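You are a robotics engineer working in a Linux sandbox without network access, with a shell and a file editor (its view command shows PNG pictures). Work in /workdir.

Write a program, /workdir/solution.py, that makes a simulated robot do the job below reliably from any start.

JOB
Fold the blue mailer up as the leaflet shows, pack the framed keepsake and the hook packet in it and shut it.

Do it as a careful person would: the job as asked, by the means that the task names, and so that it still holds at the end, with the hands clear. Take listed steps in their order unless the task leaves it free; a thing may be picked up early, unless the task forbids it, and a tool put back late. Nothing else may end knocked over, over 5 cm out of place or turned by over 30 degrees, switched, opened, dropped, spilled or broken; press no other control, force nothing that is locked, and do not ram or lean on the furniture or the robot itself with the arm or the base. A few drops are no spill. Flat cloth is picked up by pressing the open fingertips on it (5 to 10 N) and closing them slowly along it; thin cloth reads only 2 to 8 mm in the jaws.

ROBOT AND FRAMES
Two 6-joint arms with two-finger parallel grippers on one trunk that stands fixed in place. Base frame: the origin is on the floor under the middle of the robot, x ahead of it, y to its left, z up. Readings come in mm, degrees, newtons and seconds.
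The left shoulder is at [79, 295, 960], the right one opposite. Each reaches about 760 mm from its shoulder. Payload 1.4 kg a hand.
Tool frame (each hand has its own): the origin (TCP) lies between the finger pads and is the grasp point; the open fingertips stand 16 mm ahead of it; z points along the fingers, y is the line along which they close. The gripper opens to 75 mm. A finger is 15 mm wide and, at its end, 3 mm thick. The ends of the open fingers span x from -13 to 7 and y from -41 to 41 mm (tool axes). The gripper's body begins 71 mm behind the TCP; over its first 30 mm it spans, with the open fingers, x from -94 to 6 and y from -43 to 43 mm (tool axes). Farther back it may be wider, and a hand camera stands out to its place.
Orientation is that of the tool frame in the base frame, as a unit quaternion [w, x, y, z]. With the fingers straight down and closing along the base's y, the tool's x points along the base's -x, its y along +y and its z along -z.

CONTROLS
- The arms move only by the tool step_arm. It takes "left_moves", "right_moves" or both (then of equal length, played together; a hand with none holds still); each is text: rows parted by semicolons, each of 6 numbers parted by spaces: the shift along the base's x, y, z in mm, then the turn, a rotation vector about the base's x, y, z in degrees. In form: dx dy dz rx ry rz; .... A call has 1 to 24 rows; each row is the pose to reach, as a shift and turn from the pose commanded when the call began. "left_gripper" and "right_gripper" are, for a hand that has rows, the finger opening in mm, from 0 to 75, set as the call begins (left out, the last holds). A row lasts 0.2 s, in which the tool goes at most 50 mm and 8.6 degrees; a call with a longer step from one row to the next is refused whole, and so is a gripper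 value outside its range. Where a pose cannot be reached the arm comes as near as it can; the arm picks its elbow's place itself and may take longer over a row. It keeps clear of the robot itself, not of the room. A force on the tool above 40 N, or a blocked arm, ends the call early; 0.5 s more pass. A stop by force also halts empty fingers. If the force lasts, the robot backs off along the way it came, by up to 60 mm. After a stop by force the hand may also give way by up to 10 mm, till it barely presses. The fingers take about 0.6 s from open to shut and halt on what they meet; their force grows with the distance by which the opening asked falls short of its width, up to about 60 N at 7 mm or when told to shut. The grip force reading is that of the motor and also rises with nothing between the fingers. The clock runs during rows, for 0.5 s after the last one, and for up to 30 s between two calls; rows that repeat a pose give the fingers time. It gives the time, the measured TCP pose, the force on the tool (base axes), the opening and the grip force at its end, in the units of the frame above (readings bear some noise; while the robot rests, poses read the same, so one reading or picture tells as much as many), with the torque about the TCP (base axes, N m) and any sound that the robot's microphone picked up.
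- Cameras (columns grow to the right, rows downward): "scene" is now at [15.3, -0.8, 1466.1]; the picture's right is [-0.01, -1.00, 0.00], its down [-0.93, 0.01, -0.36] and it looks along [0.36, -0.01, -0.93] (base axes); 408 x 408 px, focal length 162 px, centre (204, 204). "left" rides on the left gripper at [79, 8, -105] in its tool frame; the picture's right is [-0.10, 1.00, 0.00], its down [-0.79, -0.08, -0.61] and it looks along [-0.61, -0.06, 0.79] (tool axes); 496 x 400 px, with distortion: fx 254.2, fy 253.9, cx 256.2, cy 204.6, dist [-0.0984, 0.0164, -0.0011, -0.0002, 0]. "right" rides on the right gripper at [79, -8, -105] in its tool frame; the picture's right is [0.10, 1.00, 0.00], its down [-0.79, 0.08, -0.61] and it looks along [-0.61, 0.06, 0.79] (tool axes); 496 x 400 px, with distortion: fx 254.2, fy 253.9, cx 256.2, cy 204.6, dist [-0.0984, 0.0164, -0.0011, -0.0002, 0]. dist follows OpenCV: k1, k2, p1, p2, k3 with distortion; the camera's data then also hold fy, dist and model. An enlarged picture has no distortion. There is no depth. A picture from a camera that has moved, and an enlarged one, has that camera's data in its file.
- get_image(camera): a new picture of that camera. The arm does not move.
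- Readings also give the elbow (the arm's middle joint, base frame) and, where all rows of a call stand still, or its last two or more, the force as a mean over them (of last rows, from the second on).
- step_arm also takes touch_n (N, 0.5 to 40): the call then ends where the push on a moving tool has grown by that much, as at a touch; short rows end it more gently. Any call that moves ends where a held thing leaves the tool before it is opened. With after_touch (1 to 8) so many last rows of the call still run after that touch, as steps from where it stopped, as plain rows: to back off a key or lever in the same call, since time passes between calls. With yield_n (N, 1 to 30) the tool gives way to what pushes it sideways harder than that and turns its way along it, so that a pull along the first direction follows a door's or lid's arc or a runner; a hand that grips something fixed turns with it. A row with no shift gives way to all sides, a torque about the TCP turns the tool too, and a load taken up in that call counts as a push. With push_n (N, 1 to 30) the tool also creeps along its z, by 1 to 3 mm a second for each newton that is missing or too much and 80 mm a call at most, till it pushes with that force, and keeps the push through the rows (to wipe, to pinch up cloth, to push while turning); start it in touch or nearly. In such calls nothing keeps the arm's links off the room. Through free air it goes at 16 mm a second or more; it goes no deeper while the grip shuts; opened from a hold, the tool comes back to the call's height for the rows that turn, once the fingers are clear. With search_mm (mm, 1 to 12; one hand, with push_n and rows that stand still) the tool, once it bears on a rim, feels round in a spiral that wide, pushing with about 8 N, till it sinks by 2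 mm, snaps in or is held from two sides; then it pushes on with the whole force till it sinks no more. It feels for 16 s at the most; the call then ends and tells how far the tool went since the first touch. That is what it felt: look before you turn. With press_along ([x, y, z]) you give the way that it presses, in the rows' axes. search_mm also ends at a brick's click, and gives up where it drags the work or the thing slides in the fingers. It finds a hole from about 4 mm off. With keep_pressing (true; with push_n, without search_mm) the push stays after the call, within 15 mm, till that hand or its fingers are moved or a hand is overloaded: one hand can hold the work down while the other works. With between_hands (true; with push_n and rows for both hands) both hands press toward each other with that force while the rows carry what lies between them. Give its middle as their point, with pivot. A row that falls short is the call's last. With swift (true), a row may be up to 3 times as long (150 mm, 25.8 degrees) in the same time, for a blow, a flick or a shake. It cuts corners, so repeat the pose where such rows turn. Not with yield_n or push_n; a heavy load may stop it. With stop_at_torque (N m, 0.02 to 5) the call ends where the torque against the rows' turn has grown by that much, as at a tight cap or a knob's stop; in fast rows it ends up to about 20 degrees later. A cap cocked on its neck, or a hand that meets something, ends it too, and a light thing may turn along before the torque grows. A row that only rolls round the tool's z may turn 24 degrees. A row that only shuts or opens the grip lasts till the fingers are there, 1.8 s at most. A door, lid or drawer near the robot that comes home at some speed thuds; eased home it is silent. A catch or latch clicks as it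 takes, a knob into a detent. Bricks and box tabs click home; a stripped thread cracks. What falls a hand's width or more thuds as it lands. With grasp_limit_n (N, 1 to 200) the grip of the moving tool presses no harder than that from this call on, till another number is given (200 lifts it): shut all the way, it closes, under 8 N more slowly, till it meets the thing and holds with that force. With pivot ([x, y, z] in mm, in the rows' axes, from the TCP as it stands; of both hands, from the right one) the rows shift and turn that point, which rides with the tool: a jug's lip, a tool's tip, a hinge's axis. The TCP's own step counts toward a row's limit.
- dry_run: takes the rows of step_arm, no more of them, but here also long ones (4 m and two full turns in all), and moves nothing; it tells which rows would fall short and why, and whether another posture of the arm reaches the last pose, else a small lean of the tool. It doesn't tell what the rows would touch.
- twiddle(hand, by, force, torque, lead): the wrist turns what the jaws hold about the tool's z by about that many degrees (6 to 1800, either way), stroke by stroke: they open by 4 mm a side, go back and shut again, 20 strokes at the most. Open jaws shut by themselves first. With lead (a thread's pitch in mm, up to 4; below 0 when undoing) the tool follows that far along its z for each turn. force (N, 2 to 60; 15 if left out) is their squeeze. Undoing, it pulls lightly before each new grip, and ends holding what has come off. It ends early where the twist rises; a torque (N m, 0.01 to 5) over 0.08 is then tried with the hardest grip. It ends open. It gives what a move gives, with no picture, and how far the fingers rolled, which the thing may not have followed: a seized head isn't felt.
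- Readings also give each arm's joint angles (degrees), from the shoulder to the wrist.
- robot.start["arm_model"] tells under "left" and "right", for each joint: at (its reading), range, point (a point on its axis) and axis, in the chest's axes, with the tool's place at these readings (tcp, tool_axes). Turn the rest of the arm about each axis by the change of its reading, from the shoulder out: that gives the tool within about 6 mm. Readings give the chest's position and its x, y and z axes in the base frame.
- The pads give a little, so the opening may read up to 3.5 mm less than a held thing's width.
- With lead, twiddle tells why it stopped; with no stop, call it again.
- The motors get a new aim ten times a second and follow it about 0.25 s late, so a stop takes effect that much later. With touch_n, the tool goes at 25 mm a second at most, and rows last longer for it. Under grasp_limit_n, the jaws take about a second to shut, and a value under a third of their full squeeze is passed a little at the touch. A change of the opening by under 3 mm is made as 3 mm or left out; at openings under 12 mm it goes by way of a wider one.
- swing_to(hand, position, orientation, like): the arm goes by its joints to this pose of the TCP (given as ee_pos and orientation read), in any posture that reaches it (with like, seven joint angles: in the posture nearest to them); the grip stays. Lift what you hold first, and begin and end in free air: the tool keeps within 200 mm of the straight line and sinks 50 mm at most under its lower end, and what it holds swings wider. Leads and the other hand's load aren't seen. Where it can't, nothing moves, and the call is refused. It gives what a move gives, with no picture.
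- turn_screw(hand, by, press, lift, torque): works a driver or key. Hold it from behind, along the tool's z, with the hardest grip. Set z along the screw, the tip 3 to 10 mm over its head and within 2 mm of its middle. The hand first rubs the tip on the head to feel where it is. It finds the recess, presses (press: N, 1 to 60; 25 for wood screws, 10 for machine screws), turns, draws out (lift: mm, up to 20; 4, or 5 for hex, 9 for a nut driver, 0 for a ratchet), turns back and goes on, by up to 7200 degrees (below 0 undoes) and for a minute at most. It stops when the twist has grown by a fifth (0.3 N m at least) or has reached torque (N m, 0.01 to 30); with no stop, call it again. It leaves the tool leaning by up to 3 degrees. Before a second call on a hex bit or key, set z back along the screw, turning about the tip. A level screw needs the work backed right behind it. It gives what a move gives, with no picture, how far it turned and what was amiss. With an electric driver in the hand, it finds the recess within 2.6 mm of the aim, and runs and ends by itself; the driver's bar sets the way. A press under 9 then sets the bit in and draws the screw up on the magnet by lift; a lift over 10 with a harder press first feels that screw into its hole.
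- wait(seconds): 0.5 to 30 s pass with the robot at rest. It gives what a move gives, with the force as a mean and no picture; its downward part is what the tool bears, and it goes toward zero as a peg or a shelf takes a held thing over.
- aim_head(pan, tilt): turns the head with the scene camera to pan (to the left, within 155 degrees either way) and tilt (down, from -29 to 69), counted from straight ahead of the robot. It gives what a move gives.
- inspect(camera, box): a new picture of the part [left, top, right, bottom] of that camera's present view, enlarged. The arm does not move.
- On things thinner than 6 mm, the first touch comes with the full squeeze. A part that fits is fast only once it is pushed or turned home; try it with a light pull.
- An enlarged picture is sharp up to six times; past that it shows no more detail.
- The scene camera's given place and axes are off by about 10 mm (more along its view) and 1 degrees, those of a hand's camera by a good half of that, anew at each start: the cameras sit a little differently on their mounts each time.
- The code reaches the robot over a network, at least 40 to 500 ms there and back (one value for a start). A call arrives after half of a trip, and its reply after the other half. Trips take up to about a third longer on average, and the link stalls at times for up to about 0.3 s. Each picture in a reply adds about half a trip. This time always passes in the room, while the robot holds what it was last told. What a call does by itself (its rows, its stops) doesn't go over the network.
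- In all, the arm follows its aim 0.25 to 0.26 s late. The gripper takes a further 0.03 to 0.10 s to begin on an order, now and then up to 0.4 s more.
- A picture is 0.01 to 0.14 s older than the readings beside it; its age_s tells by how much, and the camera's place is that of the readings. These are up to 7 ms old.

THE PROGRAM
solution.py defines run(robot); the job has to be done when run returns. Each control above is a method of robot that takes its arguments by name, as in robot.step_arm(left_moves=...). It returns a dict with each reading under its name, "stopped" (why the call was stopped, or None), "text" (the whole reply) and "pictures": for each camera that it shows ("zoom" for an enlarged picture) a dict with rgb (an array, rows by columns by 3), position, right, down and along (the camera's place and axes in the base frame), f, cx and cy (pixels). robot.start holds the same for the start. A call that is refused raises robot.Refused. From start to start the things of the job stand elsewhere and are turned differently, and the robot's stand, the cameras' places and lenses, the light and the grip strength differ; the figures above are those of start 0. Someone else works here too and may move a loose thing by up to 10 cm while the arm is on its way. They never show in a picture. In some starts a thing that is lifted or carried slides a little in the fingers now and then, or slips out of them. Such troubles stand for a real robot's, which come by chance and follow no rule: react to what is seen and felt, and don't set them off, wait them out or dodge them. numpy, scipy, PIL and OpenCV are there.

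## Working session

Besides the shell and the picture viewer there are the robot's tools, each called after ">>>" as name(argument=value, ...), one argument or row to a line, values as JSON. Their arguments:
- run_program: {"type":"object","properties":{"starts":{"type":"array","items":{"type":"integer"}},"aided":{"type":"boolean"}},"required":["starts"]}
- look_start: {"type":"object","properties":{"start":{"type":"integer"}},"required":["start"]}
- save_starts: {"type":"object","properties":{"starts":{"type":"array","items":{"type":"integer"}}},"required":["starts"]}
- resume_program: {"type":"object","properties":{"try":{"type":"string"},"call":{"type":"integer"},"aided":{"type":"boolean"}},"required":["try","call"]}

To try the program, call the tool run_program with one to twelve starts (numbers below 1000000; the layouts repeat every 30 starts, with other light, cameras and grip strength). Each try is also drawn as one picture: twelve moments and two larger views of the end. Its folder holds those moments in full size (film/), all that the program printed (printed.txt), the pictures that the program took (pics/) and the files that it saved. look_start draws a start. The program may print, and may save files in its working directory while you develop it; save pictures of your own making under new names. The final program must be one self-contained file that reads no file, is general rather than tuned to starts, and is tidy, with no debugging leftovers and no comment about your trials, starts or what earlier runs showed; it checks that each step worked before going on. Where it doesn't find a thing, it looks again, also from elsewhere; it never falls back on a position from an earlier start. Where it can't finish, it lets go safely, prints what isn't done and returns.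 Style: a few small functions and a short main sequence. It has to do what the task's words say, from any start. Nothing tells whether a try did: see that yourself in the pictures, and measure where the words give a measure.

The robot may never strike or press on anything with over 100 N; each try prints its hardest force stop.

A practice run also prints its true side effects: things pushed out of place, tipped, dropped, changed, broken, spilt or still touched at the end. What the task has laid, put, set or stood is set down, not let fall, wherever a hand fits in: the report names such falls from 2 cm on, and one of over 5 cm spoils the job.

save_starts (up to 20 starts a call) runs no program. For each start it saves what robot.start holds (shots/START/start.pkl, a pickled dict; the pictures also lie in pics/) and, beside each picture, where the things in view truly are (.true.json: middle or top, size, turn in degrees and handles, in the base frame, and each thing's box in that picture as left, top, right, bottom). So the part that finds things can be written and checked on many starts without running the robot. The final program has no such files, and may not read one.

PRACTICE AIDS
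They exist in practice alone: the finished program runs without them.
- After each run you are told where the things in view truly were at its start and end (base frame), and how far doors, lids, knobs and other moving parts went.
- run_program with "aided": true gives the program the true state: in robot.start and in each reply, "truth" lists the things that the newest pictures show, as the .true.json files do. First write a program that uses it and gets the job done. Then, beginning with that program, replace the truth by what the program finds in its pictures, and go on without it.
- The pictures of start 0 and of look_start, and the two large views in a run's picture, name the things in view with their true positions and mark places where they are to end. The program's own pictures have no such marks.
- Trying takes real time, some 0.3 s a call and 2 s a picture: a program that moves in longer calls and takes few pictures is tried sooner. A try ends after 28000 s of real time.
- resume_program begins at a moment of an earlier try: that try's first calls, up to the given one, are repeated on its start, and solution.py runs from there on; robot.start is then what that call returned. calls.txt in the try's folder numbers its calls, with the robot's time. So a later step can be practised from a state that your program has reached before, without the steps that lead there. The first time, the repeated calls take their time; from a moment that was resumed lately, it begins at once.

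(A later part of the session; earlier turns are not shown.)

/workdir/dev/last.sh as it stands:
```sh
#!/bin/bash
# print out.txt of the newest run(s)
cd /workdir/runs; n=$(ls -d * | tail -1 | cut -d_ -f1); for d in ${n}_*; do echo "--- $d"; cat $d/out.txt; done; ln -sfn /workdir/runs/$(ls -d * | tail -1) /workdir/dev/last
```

```bash
cd /workdir/dev && ls && wc -l p*.py dev.py && cat p0.py p1.py
```

```text
base.py
cal.py
cal2.py
cal3.py
dev.py
e1.py
e10.py
e11.py
e12.py
e13.py
e14.py
e2.py
e3.py
e4.py
e5.py
e6.py
e7.py
e8.py
e9.py
fr.py
kin.py
last
last.sh
lib.py
mk.sh
model.py
mont.py
p0.py
p1.py
p2.py
p3.py
p5.py
plan.py
   91 p0.py
  228 p1.py
   65 p2.py
  217 p3.py
   72 p5.py
   20 plan.py
   89 dev.py
  782 total
"""Fold the blue roll-end mailer, pack the keepsake and the hook packet, and shut the lid.

Lengths are in mm, angles in degrees, forces in N.  The mailer's own frame has its origin on the table under the middle
of the floor panel, u (x) toward the lid and v (y) to the left.
"""
import cv2
import numpy as np
from scipy import ndimage
from scipy.optimize import least_squares
from scipy.spatial.transform import Rotation

TABLE = 740.0
SIDES = {'left': 1, 'right': -1}
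DOWN = np.diag([-1.0, 1.0, -1.0])
TIP = np.array([-1.0, 0.0, 16.0])


class GiveUp(Exception):
    """A step could not be completed."""


# ---------------------------------------------------------------- geometry

def rot(x=0.0, y=0.0, z=0.0):
    return cv2.Rodrigues(np.radians(np.array([x, y, z], float)))[0]


def turn_of(R):
    return Rotation.from_matrix(R).as_rotvec(degrees=True)


def pose(R=np.eye(3), p=(0, 0, 0)):
    T = np.eye(4)
    T[:3, :3], T[:3, 3] = R, p
    return T


def apply(T, points):
    return np.asarray(points, float) @ T[:3, :3].T + T[:3, 3]


def inv(T):
    return pose(T[:3, :3].T, -T[:3, :3].T @ T[:3, 3])


def about(point, axis, angle):
    R = rot(*np.multiply(axis, angle))
    return pose(R, point - R @ point)


def flat_pose(x, y, yaw):
    return pose(rot(z=yaw), (x, y, TABLE))


def nudge(x):
    """A small pose change from three shifts and three turns."""
    return pose(rot(*x[3:6]), x[:3])


def square(R):
    U, _, V = np.linalg.svd(R)
    return U @ V


def unit(v):
    return np.asarray(v, float) / np.linalg.norm(v)


def sind(a):
    return np.sin(np.radians(a))


def cosd(a):
    return np.cos(np.radians(a))


def between(A, B, t):
    """The tool pose a share t of the way from A to B, with the fingertips on a straight line."""
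    R = rot(*turn_of(B[:3, :3] @ A[:3, :3].T) * t) @ A[:3, :3]
    return pose(R, (1 - t) * apply(A, TIP) + t * apply(B, TIP) - R @ TIP)


def gap(A, B):
    """Distance of the fingertips and angle between two tool poses."""
    return np.linalg.norm(apply(A, TIP) - apply(B, TIP)), np.linalg.norm(turn_of(A[:3, :3] @ B[:3, :3].T))


def read_pose(reading, side):
    w, x, y, z = reading[side + '_orientation']
    return pose(Rotation.from_quat([x, y, z, w]).as_matrix(), reading[side + '_ee_pos'])


# ---------------------------------------------------------------- arms

JOINTS = [0, 1, 3, 4, 5, 6]
LINK_KG = np.array([0, 1.47, 0.98, 0.47, 0.4, 0.7])
SAG = np.array([0, 0.075, 0.05, 0.2, 0.15, 0])            # degrees per N m of weight
PLAY = np.array([0, 0, 0, 0.12, 0.08, 0.2])               # degrees, taken up by the weight
STIFFNESS = np.array([1.4, 1.4, 1.4, 0.19, 0.19, 0.19])   # N m per degree
FRICTION = np.array([0.25, 1.1, 0.8, 0.65, 0.65, 0.8])    # degrees by which a moving joint trails
SLOWNESS = np.array([0, 0, 0, 0.6, 0.6, 0.6])             # rows by which a joint lags behind the others


class Arm:
    """Kinematics of one arm: as the motors report it, and as calibrated."""

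    def __init__(self, start, side):
        model = start['arm_model'][side]
        chest = pose(square(np.array(start['chest axes']).T), start['chest position'])
        self.side = side
        self.zero = np.array(model['at'])[JOINTS]
        self.low, self.high = np.array(model['range'])[JOINTS].T
        self.points = apply(chest, np.array(model['point'])[JOINTS])
        self.axes = np.array([chest[:3, :3] @ unit(model['axis'][j]) for j in JOINTS])
        self.tool = chest @ pose(square(np.array(model['tool_axes']).T), model['tcp'])
        self.offset, self.stand, self.mount = np.zeros(6), np.eye(4), np.eye(4)
        self.trail, self.heading = {1: FRICTION.copy(), -1: FRICTION.copy()}, np.zeros(6)
        self.q, self.command, self.goal, self.push = self.zero, self.tool, self.tool, np.zeros(6)
        self.opening = start[side + '_opening']

    def chain(self, q):
        """Nominal tool pose, and a point on and the direction of each joint axis."""
        T, points, axes = np.eye(4), [], []
        for point, axis, angle in zip(self.points, self.axes, q - self.zero):
            points.append(apply(T, point))
            axes.append(T[:3, :3] @ axis)
            T = T @ about(point, axis, angle)
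        return T @ self.tool, np.array(points), np.array(axes)

    def sag(self, q):
        T, p, axes = self.chain(q)
        centres = np.array([p[0], (p[1] + p[2]) / 2, (p[2] + p[3]) / 2, p[4], p[5], apply(T, (-40, 0, -85))])
        lever = np.array([LINK_KG[j:] @ (centres[j:] - p[j]) for j in range(6)])
        torque = (axes * np.cross(lever, (0, 0, -9.81e-3))).sum(1)
        return SAG * torque + PLAY * np.tanh(torque / [0.03, 0.03, 0.03, 0.03, 0.03, 0.002])

    def true(self, q=None):
        q = self.q if q is None else q
        return self.stand @ self.chain(q + self.offset + self.sag(q))[0]

    def jacobian(self, q):
        """Nominal tool pose; fingertip shift (mm) and tool turn (degrees) per degree of each joint."""
        T, points, axes = self.chain(q)
        return T, np.vstack([np.radians(np.cross(axes, apply(T, TIP) - points)).T, axes.T])

    def nominal_joints(self, T, q, shift=0.0, margin=0.0):
        """Joint angles for a pose.  Out of reach, the fingertips keep their place and the orientation gives way."""
        low, high = self.low + margin, self.high - margin
        low[2] += 3 * margin
        weight = np.array([1, 1, 1, 0.15, 0.15, 0.15])
        q = np.clip(q, low, high)
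        for _ in range(60):
            A, J = self.jacobian(q + shift)
            error = weight * np.r_[apply(T, TIP) - apply(A, TIP), turn_of(T[:3, :3] @ A[:3, :3].T)]
            J = weight[:, None] * J
            for _ in range(3):
                step = np.linalg.solve(J.T @ J + (2e-4 + 3e-3 * np.linalg.norm(error)) * np.eye(6), J.T @ error)
                stuck = ((q <= low) & (step < 0)) | ((q >= high) & (step > 0))
                if not stuck.any():
                    break
                J[:, stuck] = 0
            size = np.abs(step).max()
            q = np.clip(q + step * min(1, 15 / (size + 1e-9)), low, high)
            if size < 0.01:
                break
        return q

    def joints_for(self, T, q=None):
        """Motor angles that put the true tool at T."""
        q = self.q if q is None else q
        for _ in range(2):
            q = self.nominal_joints(inv(self.stand) @ T, q, self.offset + self.sag(q), margin=3.0)
        return q

    def update(self, reading):
        self.q = self.nominal_joints(read_pose(reading, self.side), np.array(reading[self.side + '_joint angles'])[JOINTS])
        self.opening = reading[self.side + '_opening']

    def lead(self):
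        """Degrees by which each joint's command has to run ahead against its friction."""
        return self.heading * np.where(self.heading > 0, self.trail[1], self.trail[-1])

    def learn_friction(self):
        """Correct the lead by what the free arm has missed its goal by."""
        miss = self.heading * (self.joints_for(self.goal) - self.q)
        for way, trail in self.trail.items():
            trail[:] = np.clip(trail + miss * (self.heading == way), -0.5, FRICTION + 1.5)

    def lack(self):
        """The further force at the fingertips that would bring them to their goal."""
        J = self.jacobian(self.q)[1][:3]
        softness = np.degrees(J / STIFFNESS @ J.T) / 1000
        return np.linalg.solve(softness + 0.3 * np.eye(3), apply(self.goal, TIP) - apply(self.true(), TIP))

    def commands(self, path, push):
        """Poses to command so that the soft, sticky joints follow the path, with a force and moment at the fingertips."""
        joints, out = [self.q], []
        for T in path:
            joints.append(self.joints_for(T, joints[-1]))
        last = self.q
        for q, ahead, force in zip(joints[1:], joints[2:] + joints[-1:], push):
            give = self.jacobian(q)[1].T @ np.r_[np.degrees(force[:3]), force[3:]] / 1000 / STIFFNESS
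            moving = np.abs(q - last) > 0.08
            self.heading, last = np.where(moving, np.sign(q - last), self.heading), np.where(moving, q, last)
            q = q + give + self.lead() + SLOWNESS * (ahead - q)
            out.append(self.chain(np.clip(q, self.low + 0.3, self.high - 0.3))[0])
        return out


class Rig:
    """The robot: both arms, the cameras and what is known of the mailer."""

    def __init__(self, robot):
        self.robot = robot
        self.reading = robot.start
        self.arms = {side: Arm(robot.start, side) for side in SIDES}
        self.head_fix = np.eye(4)
        self.head_view = robot.start['pictures']['scene']
        self.box = None
        self.angles = {}

    def call(self, name, **arguments):
        reply = getattr(self.robot, name)(**arguments)
        if 'left_ee_pos' in reply:
            self.reading = reply
            for arm in self.arms.values():
                arm.update(reply)
        return reply

    def send(self, commands, **options):
        """Play commanded poses, split into rows of a length that is allowed."""
        rows = {side: [] for side in commands}
        last = {side: self.arms[side].command for side in commands}
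        for step in zip(*commands.values()):
            step = dict(zip(commands, step))
            sizes = [max(np.linalg.norm(T[:3, 3] - last[s][:3, 3]) / 44, gap(T, last[s])[1] / 8) for s, T in step.items()]
            count = int(max(sizes)) + 1
            for side, T in step.items():
                rows[side] += [between(last[side], T, (i + 1) / count) for i in range(count)]
            last = step
        for first in range(0, len(rows[side]), 24):
            for side, poses in rows.items():
                arm, poses = self.arms[side], poses[first:first + 24]
                moves = [np.r_[T[:3, 3] - arm.command[:3, 3], turn_of(T[:3, :3] @ arm.command[:3, :3].T)] for T in poses]
                options[side + '_moves'] = '; '.join(' '.join('%.3f' % x for x in move) for move in moves)
                arm.command = poses[-1]
            reply = self.call('step_arm', **options)
            if reply['stopped'] or 'out of reach' in reply['text']:
                for side in rows:
                    self.resync(side)
                return False
        return True

    def resync(self, side):
        """Make the place where a hand has come to rest its commanded pose."""
        arm = self.arms[side]
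        arm.command, arm.goal = read_pose(self.reading, side), arm.true()
        try:
            self.call('swing_to', hand=side, position=self.reading[side + '_ee_pos'],
                      orientation=self.reading[side + '_orientation'], like=self.reading[side + '_joint angles'])
        except self.robot.Refused:
            pass

    def move(self, left=None, right=None, pace=20, grip=None, push=None, hold=0, rows=1, **options):
        """Take one or both tools through true poses, by at most `pace` mm a row.

        grip and push map a side to its finger opening and to the force that it is to exert.
        """
        ways = {side: way if isinstance(way, list) else [way]
                for side, way in (('left', left), ('right', right)) if way is not None}
        for side, opening in (grip or {}).items():
            options[side + '_gripper'] = opening
            ways.setdefault(side, [self.arms[side].goal])
        legs = max(len(way) for way in ways.values())
        ways = {side: [self.arms[side].goal] + way + way[-1:] * (legs - len(way)) for side, way in ways.items()}
        counts = [int(max(max(d / pace, a / pace * 5) for d, a in (gap(w[i], w[i + 1]) for w in ways.values()))) + 1
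                  for i in range(legs)]
        counts[-1] += max(0, rows - sum(counts))
        commands = {}
        for side, way in ways.items():
            arm = self.arms[side]
            path = [between(way[i], way[i + 1], (k + 1) / n) for i, n in enumerate(counts) for k in range(n)]
            force = np.r_[(push or {}).get(side, ()), np.zeros(6)][:6]
            commands[side] = arm.commands(path, np.linspace(np.r_[arm.push, 0, 0, 0][:6], force, len(path) + 1)[1:])
            commands[side] += commands[side][-1:] * hold
            arm.goal, arm.push = way[-1], force
        return self.send(commands, **options)

    def force_through(self, side, way, forces=None, most=12, **options):
        """Follow a way against a load: at each pose, push harder by what the fingertips have fallen short."""
        arm, extra = self.arms[side], np.zeros(3)
        for T, force in zip(way, np.zeros((len(way), 3)) if forces is None else forces):
            self.move(push={side: force + extra}, hold=1, **{side: T}, **options)
            extra += 0.8 * arm.lack()
            extra *= min(1, most / np.linalg.norm(extra))

    def settle(self, *sides, within=1.0):
        """Bring free hands right onto their goals."""
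        self.call('wait', seconds=0.5)
        for _ in range(3):
            off = {side: arm.goal for side in sides for arm in [self.arms[side]] if gap(arm.true(), arm.goal)[0] > within}
            if not off:
                return
            for side in off:
                self.arms[side].learn_friction()
            self.move(hold=2, **off)

    def swing(self, pace=7, **targets):
        """Go to joint angles in free air."""
        count = int(max(np.abs(q - self.arms[side].q).max() for side, q in targets.items()) / pace) + 1
        commands = {}
        for side, q in targets.items():
            arm = self.arms[side]
            arm.heading = np.sign(q - arm.q)
            commands[side] = [arm.chain(arm.q + (q - arm.q) * (i + 1) / count + arm.lead())[0]
                              for i in range(count)]
            arm.goal = arm.true(q)
        return self.send(commands)
```

```bash
cd /workdir/dev && cat p2.py p5.py dev.py e14.py
```

```text
# ---------------------------------------------------------------- the mailer

CARD = 2.8


def mirrored(half):
    """Close an outline given for the left half of the blank."""
    return half + [(u, -v) for u, v in reversed(half)]


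def blank_panels():
    """name -> (parent panel, point on the crease, crease axis, outline in the flat blank)."""
    notch = [(-121.5 + 10.5 * cosd(a), 10.5 * sind(a)) for a in (15, 45, 90)]
    corner = [(276.5 + 20 * sind(a), 67 + 20 * cosd(a)) for a in (0, 30, 60, 90)]
    panels = {'floor': (None, (0, 0), (0, 0), mirrored([(-61.5, 103.2), (61.5, 103.2)])),
              'front': ('floor', (-61.5, 0), (0, 1), mirrored(notch + [(-121.5, 100), (-61.5, 100)])),
              'back': ('floor', (61.5, 0), (0, -1), mirrored([(61.5, 100), (122.5, 100)])),
              'lid': ('back', (122.5, 0), (0, -1), mirrored([(122.5, 92), (242.5, 92)])),
              'tuck': ('lid', (242.5, 0), (0, -1), mirrored([(242.5, 87)] + corner))}
    ear = [(64, 100), (64, 152), (68.5, 157), (103.5, 157), (118, 131), (119.5, 100)]
    wing = [(124.5, 92), (126, 101), (134, 114), (147, 126), (175, 143.5), (217, 143.5), (235.5, 92)]
    paired = {'front ear': ('front', 100, [(-u, v) for u, v in ear]),
              'back ear': ('back', 100, ear),
              'outer': ('floor', 103.2, [(-62, 103.2), (-62, 164.3), (62, 164.3), (62, 103.2)]),
              'rim': ('outer', 164.3, [(-58, 164.3), (-58, 171), (58, 171), (58, 164.3)]),
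              'inner': ('rim', 171, [(-58, 171), (-55, 229.8), (55, 229.8), (58, 171)]),
              'wing': ('lid', 92, wing)}
    for side, s in SIDES.items():
        for name, (parent, at, outline) in paired.items():
            parent = f'{side} {parent}' if parent in paired else parent
            panels[f'{side} {name}'] = (parent, (0, s * at), (s, 0), [(u, s * v) for u, v in outline])
    return panels


PANELS = blank_panels()
SLOTS = [[(t * u, s * v) for u, v in ((19, 94.5), (45, 94.5), (45, 99), (19, 99))] for s in (1, -1) for t in (1, -1)]


def panel_frames(box, angles):
    """name -> transform from flat-blank coordinates (z = 0 in the middle of the card) to the base frame."""
    frames = {}
    for name, (parent, at, axis, _) in PANELS.items():
        if parent is None:
            frames[name] = box @ pose(p=(0, 0, CARD / 2))
        else:
            frames[name] = frames[parent] @ about(np.array([*at, 0.0]), (*axis, 0), angles.get(name, 0))
    return frames


def blank_mask(per_mm, reach=340, yaw=0):
    """The flat blank drawn from above, rows along x and columns along y, the floor panel in the middle."""
    mask = np.zeros((int(2 * reach * per_mm),) * 2, np.uint8)
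    for outline, value in [(panel[3], 1) for panel in PANELS.values()] + [(slot, 0) for slot in SLOTS]:
        points = (np.array(outline) @ rot(z=yaw)[:2, :2].T + reach) * per_mm
        cv2.fillPoly(mask, [np.round(points[:, ::-1] * 16).astype(np.int32)], value, shift=4)
    return mask


def outline_field():
    """A function that gives the signed distance of points from the flat blank's outline."""
    mask = blank_mask(4)
    field = ((ndimage.distance_transform_edt(1 - mask) - ndimage.distance_transform_edt(mask)) / 4 + 0.12).astype(np.float32)
    return lambda p: ndimage.map_coordinates(field, (p[:, :2].T + 340) * 4, order=1, mode='nearest', output=float)



# ---------------------------------------------------------------- working on a crease

APEX = 5.0   # tool x of the fingertips' foremost corner


class Crease:
    """A hand at work on one crease.  Places are (out, up): along the unfolded flap and off its inner face."""

    def __init__(self, rig, side, name, along, length, flip=False):
        self.rig, self.side, self.arm, self.name = rig, side, rig.arms[side], name
        self.parent, at, axis, _ = PANELS[name]
        self.length, self.sign = length, -1 if flip else 1
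        self.local = pose(np.array([(*axis, 0), (-axis[1], axis[0], 0), (0, 0, 1)], float).T, (*(at + along * np.abs(axis)), 0))

    def frame(self, **angles):
        return panel_frames(self.rig.box, {**self.rig.angles, **angles})[self.parent] @ self.local

    def tool(self, place, tilt, pitch, finger=0.0, **angles):
        """The tool pose with a point between the fingertips, `finger` mm toward the outer one, at a place.

        Tilt leans the hand over the parent panel, pitch leans it toward its camera.
        """
        R = rot(x=tilt) @ rot(z=90 - 90 * self.sign) @ rot(y=-pitch) @ DOWN
        return self.frame(**angles) @ pose(R, (0, *place) - R @ (APEX, self.sign * finger, 16))

    def pressing(self, force, opening=0.0):
        """Force and moment for pressing the inner fingertip on the table."""
        force = np.array([0, 0, -force])
        return {self.side: np.r_[force, np.cross(-self.frame()[:3, 1] * opening / 2, force)]}

    def move(self, way, opening=None, **options):
        return self.rig.move(grip=None if opening is None else {self.side: opening}, **{self.side: way}, **options)

    def prise(self, pitch, press, squeeze, tilts):
        """Lever a flat flap up by its edge with one finger, while the other presses beside the crease."""
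        wide = min(self.length + 14, 74)
        foot = np.array([self.length + 6 - wide, CARD / 2])

        def at(tilt, opening, height=0.0):
            return self.tool(foot + (0, height), tilt, pitch, -opening / 2)

        self.move([at(-2.5, wide, 110), at(-2.5, wide, 8)], wide, pace=40)
        self.rig.settle(self.side)
        self.move(at(-2.5, wide, -1), push=self.pressing(4), pace=4)
        self.move(at(-2.5, wide), push=self.pressing(press), rows=4)
        self.move(at(-2.5, wide - 6), 0, push=self.pressing(press), grasp_limit_n=squeeze, hold=5)
        for tilt in tilts:
            if self.arm.opening < self.length - 15:
                break
            self.move(at(tilt, self.arm.opening), push=self.pressing(press, self.arm.opening), hold=12 * (tilt == tilts[-1]))
        held = self.arm.opening > self.length - 15
        self.move(at(tilt, wide), wide, push=self.pressing(8, wide), grasp_limit_n=200, hold=1)
        self.move(at(tilt, wide, 12))
        return held

    def edge(self, angle, short=0.0):
        return (self.length - short) * np.array([cosd(angle), sind(angle)])

    def take(self, rest, tilt, pitch, depth, grip):
        """Close the fingers on a flap that stands `rest` degrees open, which turns it into line with them."""
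        def at(angle, opening):
            return self.tool(self.edge(angle) - depth * np.array([-sind(tilt), cosd(tilt)]), tilt, pitch, opening / 2)

        wide = min(74, depth / np.tan(np.radians(rest - tilt)) + 20)
        outside = self.tool(self.edge(rest) + (8, 0) - depth * np.array([-sind(tilt), cosd(tilt)]), tilt, pitch, wide / 2)
        self.move([self.tool(self.edge(rest) + (25, 25), tilt, pitch, wide / 2), outside], wide, pace=25)
        for opening in (45, 30, 18, 10):
            if opening < wide - 12:
                self.move(at(tilt + np.degrees(np.arctan2(depth, opening - CARD)), opening), opening, push=self.pressing(3), rows=2)
        self.move(at(tilt + 90, CARD), 0, push=self.pressing(3), grasp_limit_n=grip, hold=4)

# ======== development aids
import pickle, sys, time, os
np.set_printoptions(precision=1, suppress=True, linewidth=170)
class Tee:
    def __init__(s): s.f = open('out.txt', 'w')
    def write(s, x): s.f.write(x); s.f.flush()
    def flush(s): pass
NAMES = {'front wall': 'front', 'back wall': 'back', 'lid': 'lid', 'tuck flap': 'tuck'}
for _s in SIDES:
    NAMES.update({f'{_s} {a}': f'{_s} {b}' for a, b in (('front ear', 'front ear'), ('back ear', 'back ear'), ('outer wall', 'outer'), ('wall top', 'rim'), ('inner wall', 'inner'), ('lid wing', 'wing'))})
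SHORT = {n: {'front': 'F', 'back': 'B', 'lid': 'L', 'tuck': 'T'}.get(n) or ''.join(w[0] for w in n.split()) for n in NAMES.values()}
class Dev:
    trace = (); states = {}; head = None
    n = 0; true = {}; truebox = None; things = {}; log = []; fresh = set(); views = []
_call = Rig.call
def dcall(self, name, **kw):
    r = _call(self, name, **kw); Dev.n += 1
    if r.get('stopped'): print('   STOP', Dev.n, r['stopped'])
    elif name == 'step_arm':
        extra = [l for l in r['text'].split('\n') if l and not l.startswith(('t:', 'left_', 'right_', 'chest', 'head pan', 'left joints allow', 'right joints allow'))]
        if extra: print('   NOTE', Dev.n, ' | '.join(extra)[:250])
    if r.get('truth'):
        Dev.fresh = set(); A = []; Q = []
        for t in r['truth']:
            n = t['name'].replace('blue mailer ', ''); Dev.things[n] = t
            if n in NAMES:
                Dev.true[NAMES[n]] = t['now']; Dev.fresh.add(NAMES[n])
        m = Dev.things.get('blue mailer')
        if m: Dev.truebox = flat_pose(*m['centre'][:2], m['yaw'] + 90)
    Dev.log.append((Dev.n, name, kw, {k: v for k, v in r.items() if k != 'pictures'}, {s: (a.q.copy(), a.command.copy(), a.goal.copy()) for s, a in self.arms.items()}))
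    Dev.states[Dev.n] = pickle.dumps(({k: v for k, v in self.__dict__.items() if k not in ('robot', 'arms', 'reading', 'head_view')}, {s: a.__dict__ for s, a in self.arms.items()}, Dev.n, Dev.true, Dev.things))
    Dev.head = self.head_view
    return r
Rig.call = dcall
def place_of(T): return np.r_[T[:2, 3], np.degrees(np.arctan2(T[1, 0], T[0, 0]))]
def show(rig, tag='', *sides):
    m = Dev.things.get('blue mailer')
    s = '#%d %s | ' % (Dev.n, tag)
    if m:
        d = place_of(inv(rig.box) @ Dev.truebox @ getattr(rig, 'gauge', np.eye(4)))
        if np.abs(d).max() > 1.5: s += 'd(%d %d %d) ' % tuple(np.round(d))
        if m['tilt'] or m['centre'][2] > 742: s += 'tilt %d z %d ' % (m['tilt'], m['centre'][2] - 741)
        s += ' '.join('%s=%d%s' % (SHORT[n], round(a), '' if n in Dev.fresh else '?') for n in PANELS for a in [Dev.true.get(n, 0)] if abs(a) >= 1.5)
    for h in sides:
        a = rig.arms[h]; Bi = inv(rig.box)
        s += ' | %s %s e%s F%s o%.0f' % (h[0], apply(Bi @ a.true(), TIP), apply(Bi @ a.true(), TIP) - apply(Bi @ a.goal, TIP), np.round(Bi[:3, :3] @ rig.reading[h + '_ft_force']).astype(int), a.opening)
        if np.abs(a.push[:3]).max() > .5: s += ' p%s' % np.round(Bi[:3, :3] @ a.push[:3]).astype(int)
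    print(s)
def snap(rig, name, cam='scene', at=(30, 0, 30), radius=190):
    v = head_view(rig, apply(rig.box, at), radius) if cam == 'scene' else hand_view(rig, cam)
    cv2.imwrite(name + '.png', v.rgb[:, :, ::-1])
    pickle.dump((v.__dict__, rig.box, dict(Dev.true), Dev.truebox, {s: (a.true(), a.opening, a.q) for s, a in rig.arms.items()}), open(name + '.pkl', 'wb'))
    return v
def checkpoint(rig, name):
    rig.call('wait', seconds=0.5)
    st = {k: v for k, v in rig.__dict__.items() if k not in ('robot', 'arms', 'reading')}
    pickle.dump((st, {s: a.__dict__ for s, a in rig.arms.items()}, Dev.n, Dev.true, Dev.things), open(f'ck_{name}.pkl', 'wb'))
    print('== checkpoint', name, 'call', Dev.n, 't', rig.reading['t'])
def restore(robot, path, call=None):
    if call is None: st, arms, Dev.n, Dev.true, Dev.things = pickle.load(open('/workdir/runs/' + path, 'rb'))
    else:
        Dev.states, head = pickle.load(open('/workdir/runs/' + path + '/states.pkl', 'rb')); Dev.states = {k: v for k, v in Dev.states.items() if k <= call}
        st, arms, Dev.n, Dev.true, Dev.things = pickle.loads(Dev.states[call]); st['head_view'] = head
    rig = Rig.__new__(Rig); rig.__dict__.update(st); rig.robot = robot; rig.reading = robot.start; rig.arms = {}
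    for s, d in arms.items():
        a = Arm.__new__(Arm); a.__dict__.update(d); rig.arms[s] = a; a.__dict__.setdefault('trail', {1: FRICTION.copy(), -1: FRICTION.copy()})
    m = Dev.things.get('blue mailer')
    if m: Dev.truebox = flat_pose(*m['centre'][:2], m['yaw'] + 90)
    return rig
def run(robot):
    sys.stdout = Tee(); t = time.time()
    try: main(robot)
    except Exception:
        import traceback; traceback.print_exc(file=sys.stdout)
    finally:
        pickle.dump(Dev.log, open('log.pkl', 'wb')); pickle.dump((Dev.states, Dev.head), open('states.pkl', 'wb')); print('real %.0f s' % (time.time() - t))
def tool(rig, p, R, at=TIP): return rig.box @ pose(R, np.asarray(p, float) - R @ np.asarray(at, float))
def hand(yaw=0, roll=0, pitch=0): return rot(z=yaw) @ rot(x=roll) @ rot(y=-pitch) @ DOWN
_move = Rig.move
def dmove(self, *a, **kw):
    r = _move(self, *a, **kw)
    if Dev.trace: show(self, '.', *Dev.trace)
    return r
Rig.move = dmove
def sync(rig):
    if not hasattr(rig, 'gauge'): rig.gauge = inv(Dev.truebox) @ rig.box
    rig.box = Dev.truebox @ rig.gauge
    rig.angles.update({n: a for n, a in Dev.true.items()})
def main(robot):
    rig=restore(robot,'009_start6/ck_cal.pkl'); sync(rig); Dev.trace=('right',)
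    c=Crease(rig,'right','front',-40,60)
    c.prise(30,25,18,(10,30,48))
    c.take(26,0,30,24,60)
    Q=lambda a:c.tool(c.edge(a,24),a-90,32)
    c.move([Q(105),Q(120)],push=c.pressing(5))
    c.move([Q(135),Q(148)],push=c.pressing(5),hold=2); snap(rig,'s0')
    rig.call('wait',seconds=9); show(rig,'held')
    c.move([Q(120),Q(90)],push=c.pressing(2))
    c.move(Q(90),30,grasp_limit_n=200,hold=1); c.move(c.tool((0,110),0,30)); sync(rig)
    H=lambda z,v=-20:tool(rig,(-10,v,z),hand(0,0,30),(5,0,16))
    rig.move(right=H(130,-200),grip={'right':75},pace=40)
    Dev.trace=('left',)
    c=Crease(rig,'left','left back ear',86,57)
    c.prise(20,15,9,(10,30,42)); sync(rig)
    c.take(23,-35,15,24,20); snap(rig,'s1')
    print(Dev.n)
```

```bash
cd /workdir/dev && cat p3.py && ./last.sh && ls /workdir /workdir/runs /workdir/start0/pics
```

```text
# ---------------------------------------------------------------- cameras

class View:
    """A picture with its lens and the camera's pose."""

    def __init__(self, picture):
        self.rgb = picture['rgb']
        self.K = np.array([[picture['f'], 0, picture['cx']], [0, picture.get('fy', picture['f']), picture['cy']], [0, 0, 1]])
        self.dist = np.array(picture.get('dist', np.zeros(5)), float)
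        self.pose = pose(square(np.array([picture['right'], picture['down'], picture['along']]).T), picture['position'])

    def project(self, points, camera=None):
        """Pixel coordinates, with whole numbers at the middle of pixels."""
        p = apply(inv(self.pose if camera is None else camera), points)
        xy = p[..., :2] / np.maximum(p[..., 2:], 5)
        r2 = np.minimum((xy ** 2).sum(-1, keepdims=True), 3)
        xy = xy * (1 + self.dist[0] * r2 + self.dist[1] * r2 ** 2)
        return xy * self.K.diagonal()[:2] + self.K[:2, 2] - 0.5

    def rays(self, pixels):
        """Directions in the camera's own axes, of length one along its view."""
        xy = cv2.undistortPointsIter(np.reshape(np.add(pixels, 0.5), (-1, 1, 2)), self.K, self.dist * [1, 1, 0, 0, 0],
                                     None, None, (3, 30, 1e-9))
        return np.c_[xy.reshape(-1, 2), np.ones(len(xy))]

    def from_above(self, corner, size, per_mm, z):
        """The picture laid onto a level plane, rows along x and columns along y."""
        x, y = np.meshgrid(*(corner[i] + np.arange(int(size[i] * per_mm)) / per_mm for i in (0, 1)), indexing='ij')
        pixels = self.project(np.dstack([x, y, np.full_like(x, z)])).astype(np.float32)
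        return cv2.remap(self.rgb, pixels, None, cv2.INTER_LINEAR)


def on_plane(camera, rays, z):
    """Where rays meet the level plane at z, and how far that is along the view."""
    directions = rays @ camera[:3, :3].T
    depth = (z - camera[2, 3]) / np.minimum(directions[:, 2], -0.05)
    return camera[:3, 3] + depth[:, None] * directions, depth


def head_view(rig, around=None, radius=200):
    """A picture of the scene camera, enlarged round a point if one is given."""
    if around is None:
        rig.head_view = rig.call('get_image', camera='scene')['pictures']['scene']
        view = View(rig.head_view)
    else:
        whole = View(rig.head_view)
        half = np.clip(whole.K[0, 0] * radius / apply(inv(whole.pose), around)[2], 34, 200)
        x, y = np.clip(whole.project(around), half, whole.rgb.shape[0] - half)
        box = [int(round(c)) for c in (x - half, y - half, x + half, y + half)]
        view = View(rig.call('inspect', camera='scene', box=box)['pictures']['zoom'])
    view.pose = view.pose @ rig.head_fix
    return view


def hand_view(rig, side):
    """A picture of a hand's camera, posed by the calibrated arm."""
    arm = rig.arms[side]
    view = View(rig.call('get_image', camera=side)['pictures'][side])
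    view.q, view.seat = arm.q, inv(read_pose(rig.reading, side)) @ view.pose
    view.pose = arm.true() @ view.seat @ arm.mount
    return view


def blue_mask(rgb):
    smooth = cv2.GaussianBlur(rgb.astype(np.float32), (0, 0), 0.7)
    red, blue = smooth[..., 0], smooth[..., 2]
    return ((blue - red) / (blue + red + 10) > 0.22).astype(np.uint8)


def blank_edge(view):
    """Rays to the border of the largest blue patch, where it meets something lighter."""
    smooth = cv2.GaussianBlur(view.rgb.astype(np.float32), (0, 0), 0.7)
    count, labels, stats, _ = cv2.connectedComponentsWithStats(blue_mask(view.rgb))
    if count < 2:
        return np.zeros((0, 3))
    patch = (labels == 1 + np.argmax(stats[1:, 4])).astype(np.uint8)
    points = np.vstack([c[:, 0] for c in cv2.findContours(patch, cv2.RETR_LIST, cv2.CHAIN_APPROX_NONE)[0]])[::3]
    soft = cv2.GaussianBlur(patch.astype(np.float32), (0, 0), 2)
    normals = -np.dstack([cv2.Sobel(soft, -1, 1, 0), cv2.Sobel(soft, -1, 0, 1)])[points[:, 1], points[:, 0]]
    strength = np.linalg.norm(normals, axis=1)
    keep = (strength > 0.9) & (points > 6).all(1) & (points < np.array(patch.shape[::-1]) - 7).all(1)
    if not keep.any():
        return np.zeros((0, 3))
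    points, normals = points[keep], normals[keep] / strength[keep, None]
    steps = np.arange(-5, 6.01, 0.25)
    across = cv2.remap(smooth, (points[:, None] + steps[:, None] * normals[:, None]).astype(np.float32), None, cv2.INTER_LINEAR)
    blueness = across[..., 2] - across[..., 0]
    first = np.argmax(blueness < 0.5 * blueness[:, :4].mean(1, keepdims=True), axis=1)
    keep = (first > 4) & (across[:, -1, 0] > 1.8 * across[:, 0, 0])
    if not keep.any():
        return np.zeros((0, 3))
    return view.rays((points + (steps[first] - 0.125)[:, None] * normals)[keep])


def find_blank(rig):
    """Rough pose of the flat blank from the whole scene picture, or None."""
    corner, per_mm = np.array([-200, -800]), 0.2
    blue = blue_mask(head_view(rig).from_above(corner, (1400, 1700), per_mm, TABLE)).astype(np.float32)
    best = (0.7, None)
    for yaw in range(-180, 180, 3):
        mask = blank_mask(per_mm, yaw=yaw)
        ring = cv2.dilate(mask, np.ones((7, 7), np.uint8)) - mask
        _, score, _, (column, row) = cv2.minMaxLoc(cv2.matchTemplate(blue, mask - ring.astype(np.float32), cv2.TM_CCORR))
        if score / mask.sum() > best[0]:
            best = (score / mask.sum(), (*(corner + 340 + np.array([row, column]) / per_mm), yaw))
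    return best[1]


def finger_points(views):
    """Rays to the two open fingertips, which stay dark in all of a hand's pictures, with their places on the tool."""
    light = np.max([view.rgb.max(2) for view in views], axis=0).astype(np.float32)
    found = []
    for point in ((6.9, -38.6, 16), (6.9, 38.6, 16)):
        x, y = np.round(views[0].project(point, views[0].seat)).astype(int) - 35
        window = cv2.resize(light[y:y + 70, x:x + 70], None, fx=4, fy=4, interpolation=cv2.INTER_CUBIC)
        level = (np.percentile(window, 3) + np.percentile(window[:40], 30)) / 2
        _, labels, stats, _ = cv2.connectedComponentsWithStats((window < level).astype(np.uint8))
        finger = 1 + np.argmax(stats[1:, 4])
        top = stats[finger, 1]
        if 2 < top < 250:
            column = np.nonzero(labels[top + 8] == finger)[0].mean() + 0.5
            found.append((views[0].rays([x + column / 4 - 0.5, y + top / 4 - 0.5])[0], np.array(point)))
    return found


# ---------------------------------------------------------------- calibration

def park(rig, *sides):
    """Swing arms out of the scene camera's way."""
    rig.swing(**{side: np.array([-40.0, 10, 105, 60, 90, -20]) for side in sides or SIDES})


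def viewing_joints(arm, box, count=9):
    """Postures that show the blank to the hand's camera from well-spread directions, in a short order."""
    s, rng, found = SIDES[arm.side], np.random.default_rng(0), []
    for _ in range(1500):
        q = rng.uniform([-10, 5, 30, -40, 50, -70], [65, 75, 135, 70, 130, 100])
        T = arm.true(q)
        camera, along = apply(inv(box) @ T, (79, 0, -105)), (inv(box) @ T)[:3, :3] @ (-0.61, 0, 0.79)
        spot = camera - along * camera[2] / min(along[2], -0.01)
        if (820 < T[2, 3] < 910 and T[2, 2] < -0.5 and along[2] < -0.45 and 150 < camera[2] < 290 and s * T[1, 3] > -120
                and apply(inv(box), T[:3, 3])[0] < 190 and abs(spot[0] - 60) < 150 and abs(spot[1]) < 170):
            found.append(q)
    if len(found) < count:
        raise GiveUp(f'the {arm.side} hand cannot get a view of the mailer')
    found, chosen = np.array(found), [found[0]]
    while len(chosen) < count:
        chosen.append(found[np.argmax(np.min([np.linalg.norm((found - q) * [2, 2, 1, 1, 1.5, 0.7], axis=1) for q in chosen], 0))])
    order = [arm.q]
    while chosen:
        order.append(chosen.pop(int(np.argmin([np.abs(q - order[-1]).max() for q in chosen]))))
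    return order[1:]


def fit_calibration(rig, place, hand_views, scene_view):
    """Fit joint offsets, camera mounts and the blank's pose to the blank's outline.  Returns the share that fits."""
    distance = outline_field()
    edges = {view: blank_edge(view) for view in [scene_view] + sum(hand_views.values(), [])}
    bent = {view: view.q + rig.arms[side].sag(view.q) for side, views in hand_views.items() for view in views}
    fingers = {side: finger_points(views) for side, views in hand_views.items()}
    arm_spread = [1.0, 2, 2, 2.5, 2.5, 2.5] + [6, 6, 9, 0.6, 0.6, 0.6] + [1.5, 1.5, 0.7, 0.4, 0.4]
    spread = np.array([30, 30, 3] + [10, 10, 20, 1, 1, 1] + arm_spread * 2)

    def unpack(x):
        for arm, part in zip(rig.arms.values(), x[9:].reshape(2, -1)):
            arm.offset, arm.mount = part[:6], nudge(part[6:12])
            arm.stand = pose(p=part[12:15]) @ about(arm.points[0], (*part[15:], 0), 1)
        rig.box, rig.head_fix = flat_pose(*(place + x[:3])), nudge(x[3:9])

    def misfit(view, camera):
        points, depth = on_plane(inv(rig.box) @ camera, edges[view], CARD)
        return distance(points) / depth * view.K[0, 0]

    def residuals(x):
        unpack(x)
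        parts = [misfit(scene_view, scene_view.pose @ rig.head_fix)]
        for side, views in hand_views.items():
            arm = rig.arms[side]
            parts += [misfit(v, arm.stand @ arm.chain(bent[v] + arm.offset)[0] @ v.seat @ arm.mount) for v in views]
            for ray, point in fingers[side]:
                seen = apply(inv(views[0].seat @ arm.mount), point)
                parts.append(np.tile(254 * (seen / seen[2] - ray)[:2], 25))
        return np.concatenate(parts + [np.tile(x / spread, 9)])

    x = np.zeros(len(spread))
    for scale in (20, 6, 2, 1):
        fit = least_squares(residuals, x, loss='cauchy', f_scale=scale, x_scale=spread, max_nfev=12)
        x = fit.x
    unpack(x)
    return np.mean(np.abs(fit.fun) < 2)


def calibrate(rig):
    """Find the blank and, with it as the pattern, learn where the hands and cameras truly are."""
    for arm in rig.arms.values():
        arm.command = arm.goal = read_pose(rig.reading, arm.side)
    rig.move(grip={'left': 75, 'right': 75})
    park(rig)
    for pan, tilt in ((5, 62), (25, 55), (-20, 55), (5, 62)):
        rig.call('aim_head', pan=pan, tilt=tilt)
        rig.head_fix = np.eye(4)
        place = find_blank(rig)
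        if place is None:
            continue
        box, views = flat_pose(*place), {}
        for side, arm in rig.arms.items():
            views[side] = []
            for q in viewing_joints(arm, box):
                rig.swing(**{side: q})
                rig.call('wait', seconds=0.5)
                views[side].append(hand_view(rig, side))
            park(rig, side)
        if fit_calibration(rig, np.array(place), views, head_view(rig, apply(box, (80, 0, 0)), 300)) > 0.8:
            return
    raise GiveUp('the flat mailer was not found')

--- 021_start6
#65 . |  | r [-100.4  -45.4    7.1] e[ -9.8 -10.6  -5.1] F[ 1 -1  1] o75
#67 . |  | r [-90.4 -36.1  11.6] e[ 0.2 -1.3 -0.6] F[-3 -3  3] o75
#68 . |  | r [-90.8 -35.3  11.9] e[-0.2 -0.5 -0.3] F[ 0  0 -4] o75
#69 . |  | r [-93.  -37.1   5.2] e[-2.4 -2.3  2. ] F[-2 -5 10] o75 p[ 0  0 -4]
#70 . |  | r [-93.1 -43.8   1.7] e[-2.5 -9.  -2.5] F[-2 -1 20] o75 p[  0   0 -25]
#71 . |  | r [-91.3 -45.2  -2.4] e[ -3.7 -10.4  -6.8] F[-6 -4 28] o67 p[  0   0 -25]
#72 . | F=15 | r [-90.8 -46.2   5. ] e[ -4.9 -11.4  -6.5] F[-3 -1 27] o66 p[  0   0 -25]
#73 . | F=37 | r [-83.9 -40.8  20.9] e[-3.2 -6.  -1.1] F[-3  0 26] o59 p[  0   0 -25]
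#74 . | F=54 | r [-75.7 -39.5  26.5] e[-4.7 -4.7 -0.3] F[-4 -2 28] o57 p[  0   0 -25]
#75 . | F=26 | r [-81.7 -36.5  35.6] e[-5.7 -1.6  3.3] F[7 1 5] o73 p[ 0  0 -8]
#76 . | F=26 | r [-80.1 -36.3  41.8] e[-4.1 -1.5 -2.5] F[ 1  0 -3] o74
#77 . | F=26 | r [-90.7 -31.4   8. ] e[-1.9  3.4  1.3] F[-1  0  2] o69
#78 . | d(5 0 0) F=27 | r [-87.8 -28.8  12.3] e[3.3 6.  2.2] F[ 3  4 -1] o45 p[ 0  0 -3]
#79 . | d(16 0 0) F=23 | r [-88.8 -33.3  19.7] e[ 2.7  1.5 -0.4] F[ 2  1 -1] o30 p[ 0  0 -3]
#80 . | d(15 -1 1) F=31 | r [-88.2 -35.9  28.8] e[-3.6 -1.1 -2.3] F[-3  0 -1] o18 p[ 0  0 -3]
#81 . | d(25 0 1) tilt 2 z 2 F=43 B=2 | r [-73.9 -34.8  43.7] e[-0.1  0.   5.8] F[-5 -2  2] o11 p[ 0  0 -3]
#82 . | d(31 6 1) F=54 | r [-61.7 -30.6  46.2] e[-1.6  4.3  5.8] F[-7 -4  8] o7 p[ 0  0 -3]
#83 . | d(31 6 1) F=81 | r [-37.8 -29.5  56. ] e[ 4.1  5.4 20.7] F[-4 -2 15] o8 p[ 0  0 -5]
#84 . | d(1 6 -2) F=137 lfe=-3 rfe=-3 | r [-20.8 -26.8  38.7] e[ 7.4  8.1 16.6] F[-3 -4  9] o3 p[ 0  0 -5]
#86 held | d(1 6 -2) F=140 lfe=-7 rfe=-7
#87 . | d(1 6 -2) F=93 | r [-59.3 -26.4  56.5] e[ 2.2  8.5 16. ] F[2 0 6] o3 p[ 0  0 -2]
#88 . | d(1 6 -2) F=83 | r [-59.2 -34.4  41.7] e[2.3 0.5 1.1] F[ 0 -2  2] o30
#89 . | d(1 6 -2) F=83 | r [-57.3 -33.3 113.2] e[ 4.2  1.5 -1.2] F[ 1 -1 -3] o30
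#90 . | F=83 | r [  -4.4 -197.5  131.5] e[ 0.4  2.5 -1.5] F[-4 -2  0] o74
#91 . | F=83? | l [ 83.1 129.3   6.5] e[-8.5  1.7 -4.8] F[1 0 1] o71
#93 . | F=83? | l [ 90.7 128.1   9.1] e[-0.9  0.6 -2.2] F[ 0  0 -4] o71
#94 . | F=83? | l [ 92.5 126.8  10.8] e[ 0.8 -0.7 -0.5] F[ 0  0 -3] o71
#95 . | F=83? | l [ 91.  127.9  11.1] e[-0.6  0.4 -0.2] F[ 6 -1 -4] o71
#96 . | F=83? | l [ 86.3 128.7   2.6] e[-5.3  1.1  0.3] F[0 0 6] o71 p[ 0  0 -4]
#97 . | F=83? | l [ 85.4 129.5   1.9] e[-6.3  1.9 -1.4] F[ 0 -1 10] o71 p[  0   0 -15]
#98 . | d(0 3 0) F=83? | l [ 84.9 129.1   0.9] e[-6.7  4.5 -2.5] F[-4  2 16] o59 p[  0   0 -15]
#99 . | d(0 3 0) F=83? lbe=13 | l [ 84.9 127.7   7.7] e[-6.8  6.8 -2.3] F[-4  2 16] o59 p[  0   0 -15]
#100 . | d(0 2 0) F=83? lbe=7 | l [ 85.9 118.8  14.8] e[-5.8  2.3 -4.5] F[-3  3 15] o44 p[  0   0 -15]
#101 . | d(0 6 1) F=83? lbe=4 | l [ 85.3 104.6   3.8] e[ -6.4  -2.6 -15.4] F[0 0 9] o0 p[  0   0 -15]
#102 . | d(0 6 1) F=83? lbe=4 | l [ 86.7 129.5  31.1] e[-5.  12.5  3. ] F[ 6 -4  4] o71 p[ 0  0 -8]
#103 . | d(0 2 1) F=83? lbe=5 | l [ 91.4 120.   38.8] e[-0.2  3.  -1.3] F[ 0  1 -4] o71
#104 . | d(-1 -2 0) F=83? lbe=2 | l [ 89.7 137.5  16.6] e[-2.1  4.3  1.3] F[0 2 2] o35
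#105 . | d(-1 -5 -1) F=83? | l [ 91.1 137.4   9.8] e[-0.7  5.1 -0.3] F[1 2 5] o18 p[ 0  0 -3]
#106 . | d(-2 -6 0) F=83? lbe=3 | l [ 85.2 132.7  11.6] e[-6.6  5.  -9.6] F[ 1  1 -4] o10 p[ 0  0 -3]
#107 . | d(-2 -6 0) F=83? lbe=5 | l [ 83.  121.2  21. ] e[-8.8  2.6 -9.5] F[ 6  1 -3] o0 p[ 0  0 -3]
108
real 128 s
/workdir:
__pycache__
dev
pics
runs
shots
solution.py
start0

/workdir/runs:
003_start9
004_start9
005_start6
006_start24
007_start10
008_start10
008_start21
008_start6
009_start6
010_start6
011_start6
012_start6
013_start6
014_start6
015_start6
016_start6
017_start6
018_start6
019_start6
020_start6
021_start6

/workdir/start0/pics:
000_left.json
000_left.png
000_right.json
000_right.png
000_scene.json
000_scene.png
```

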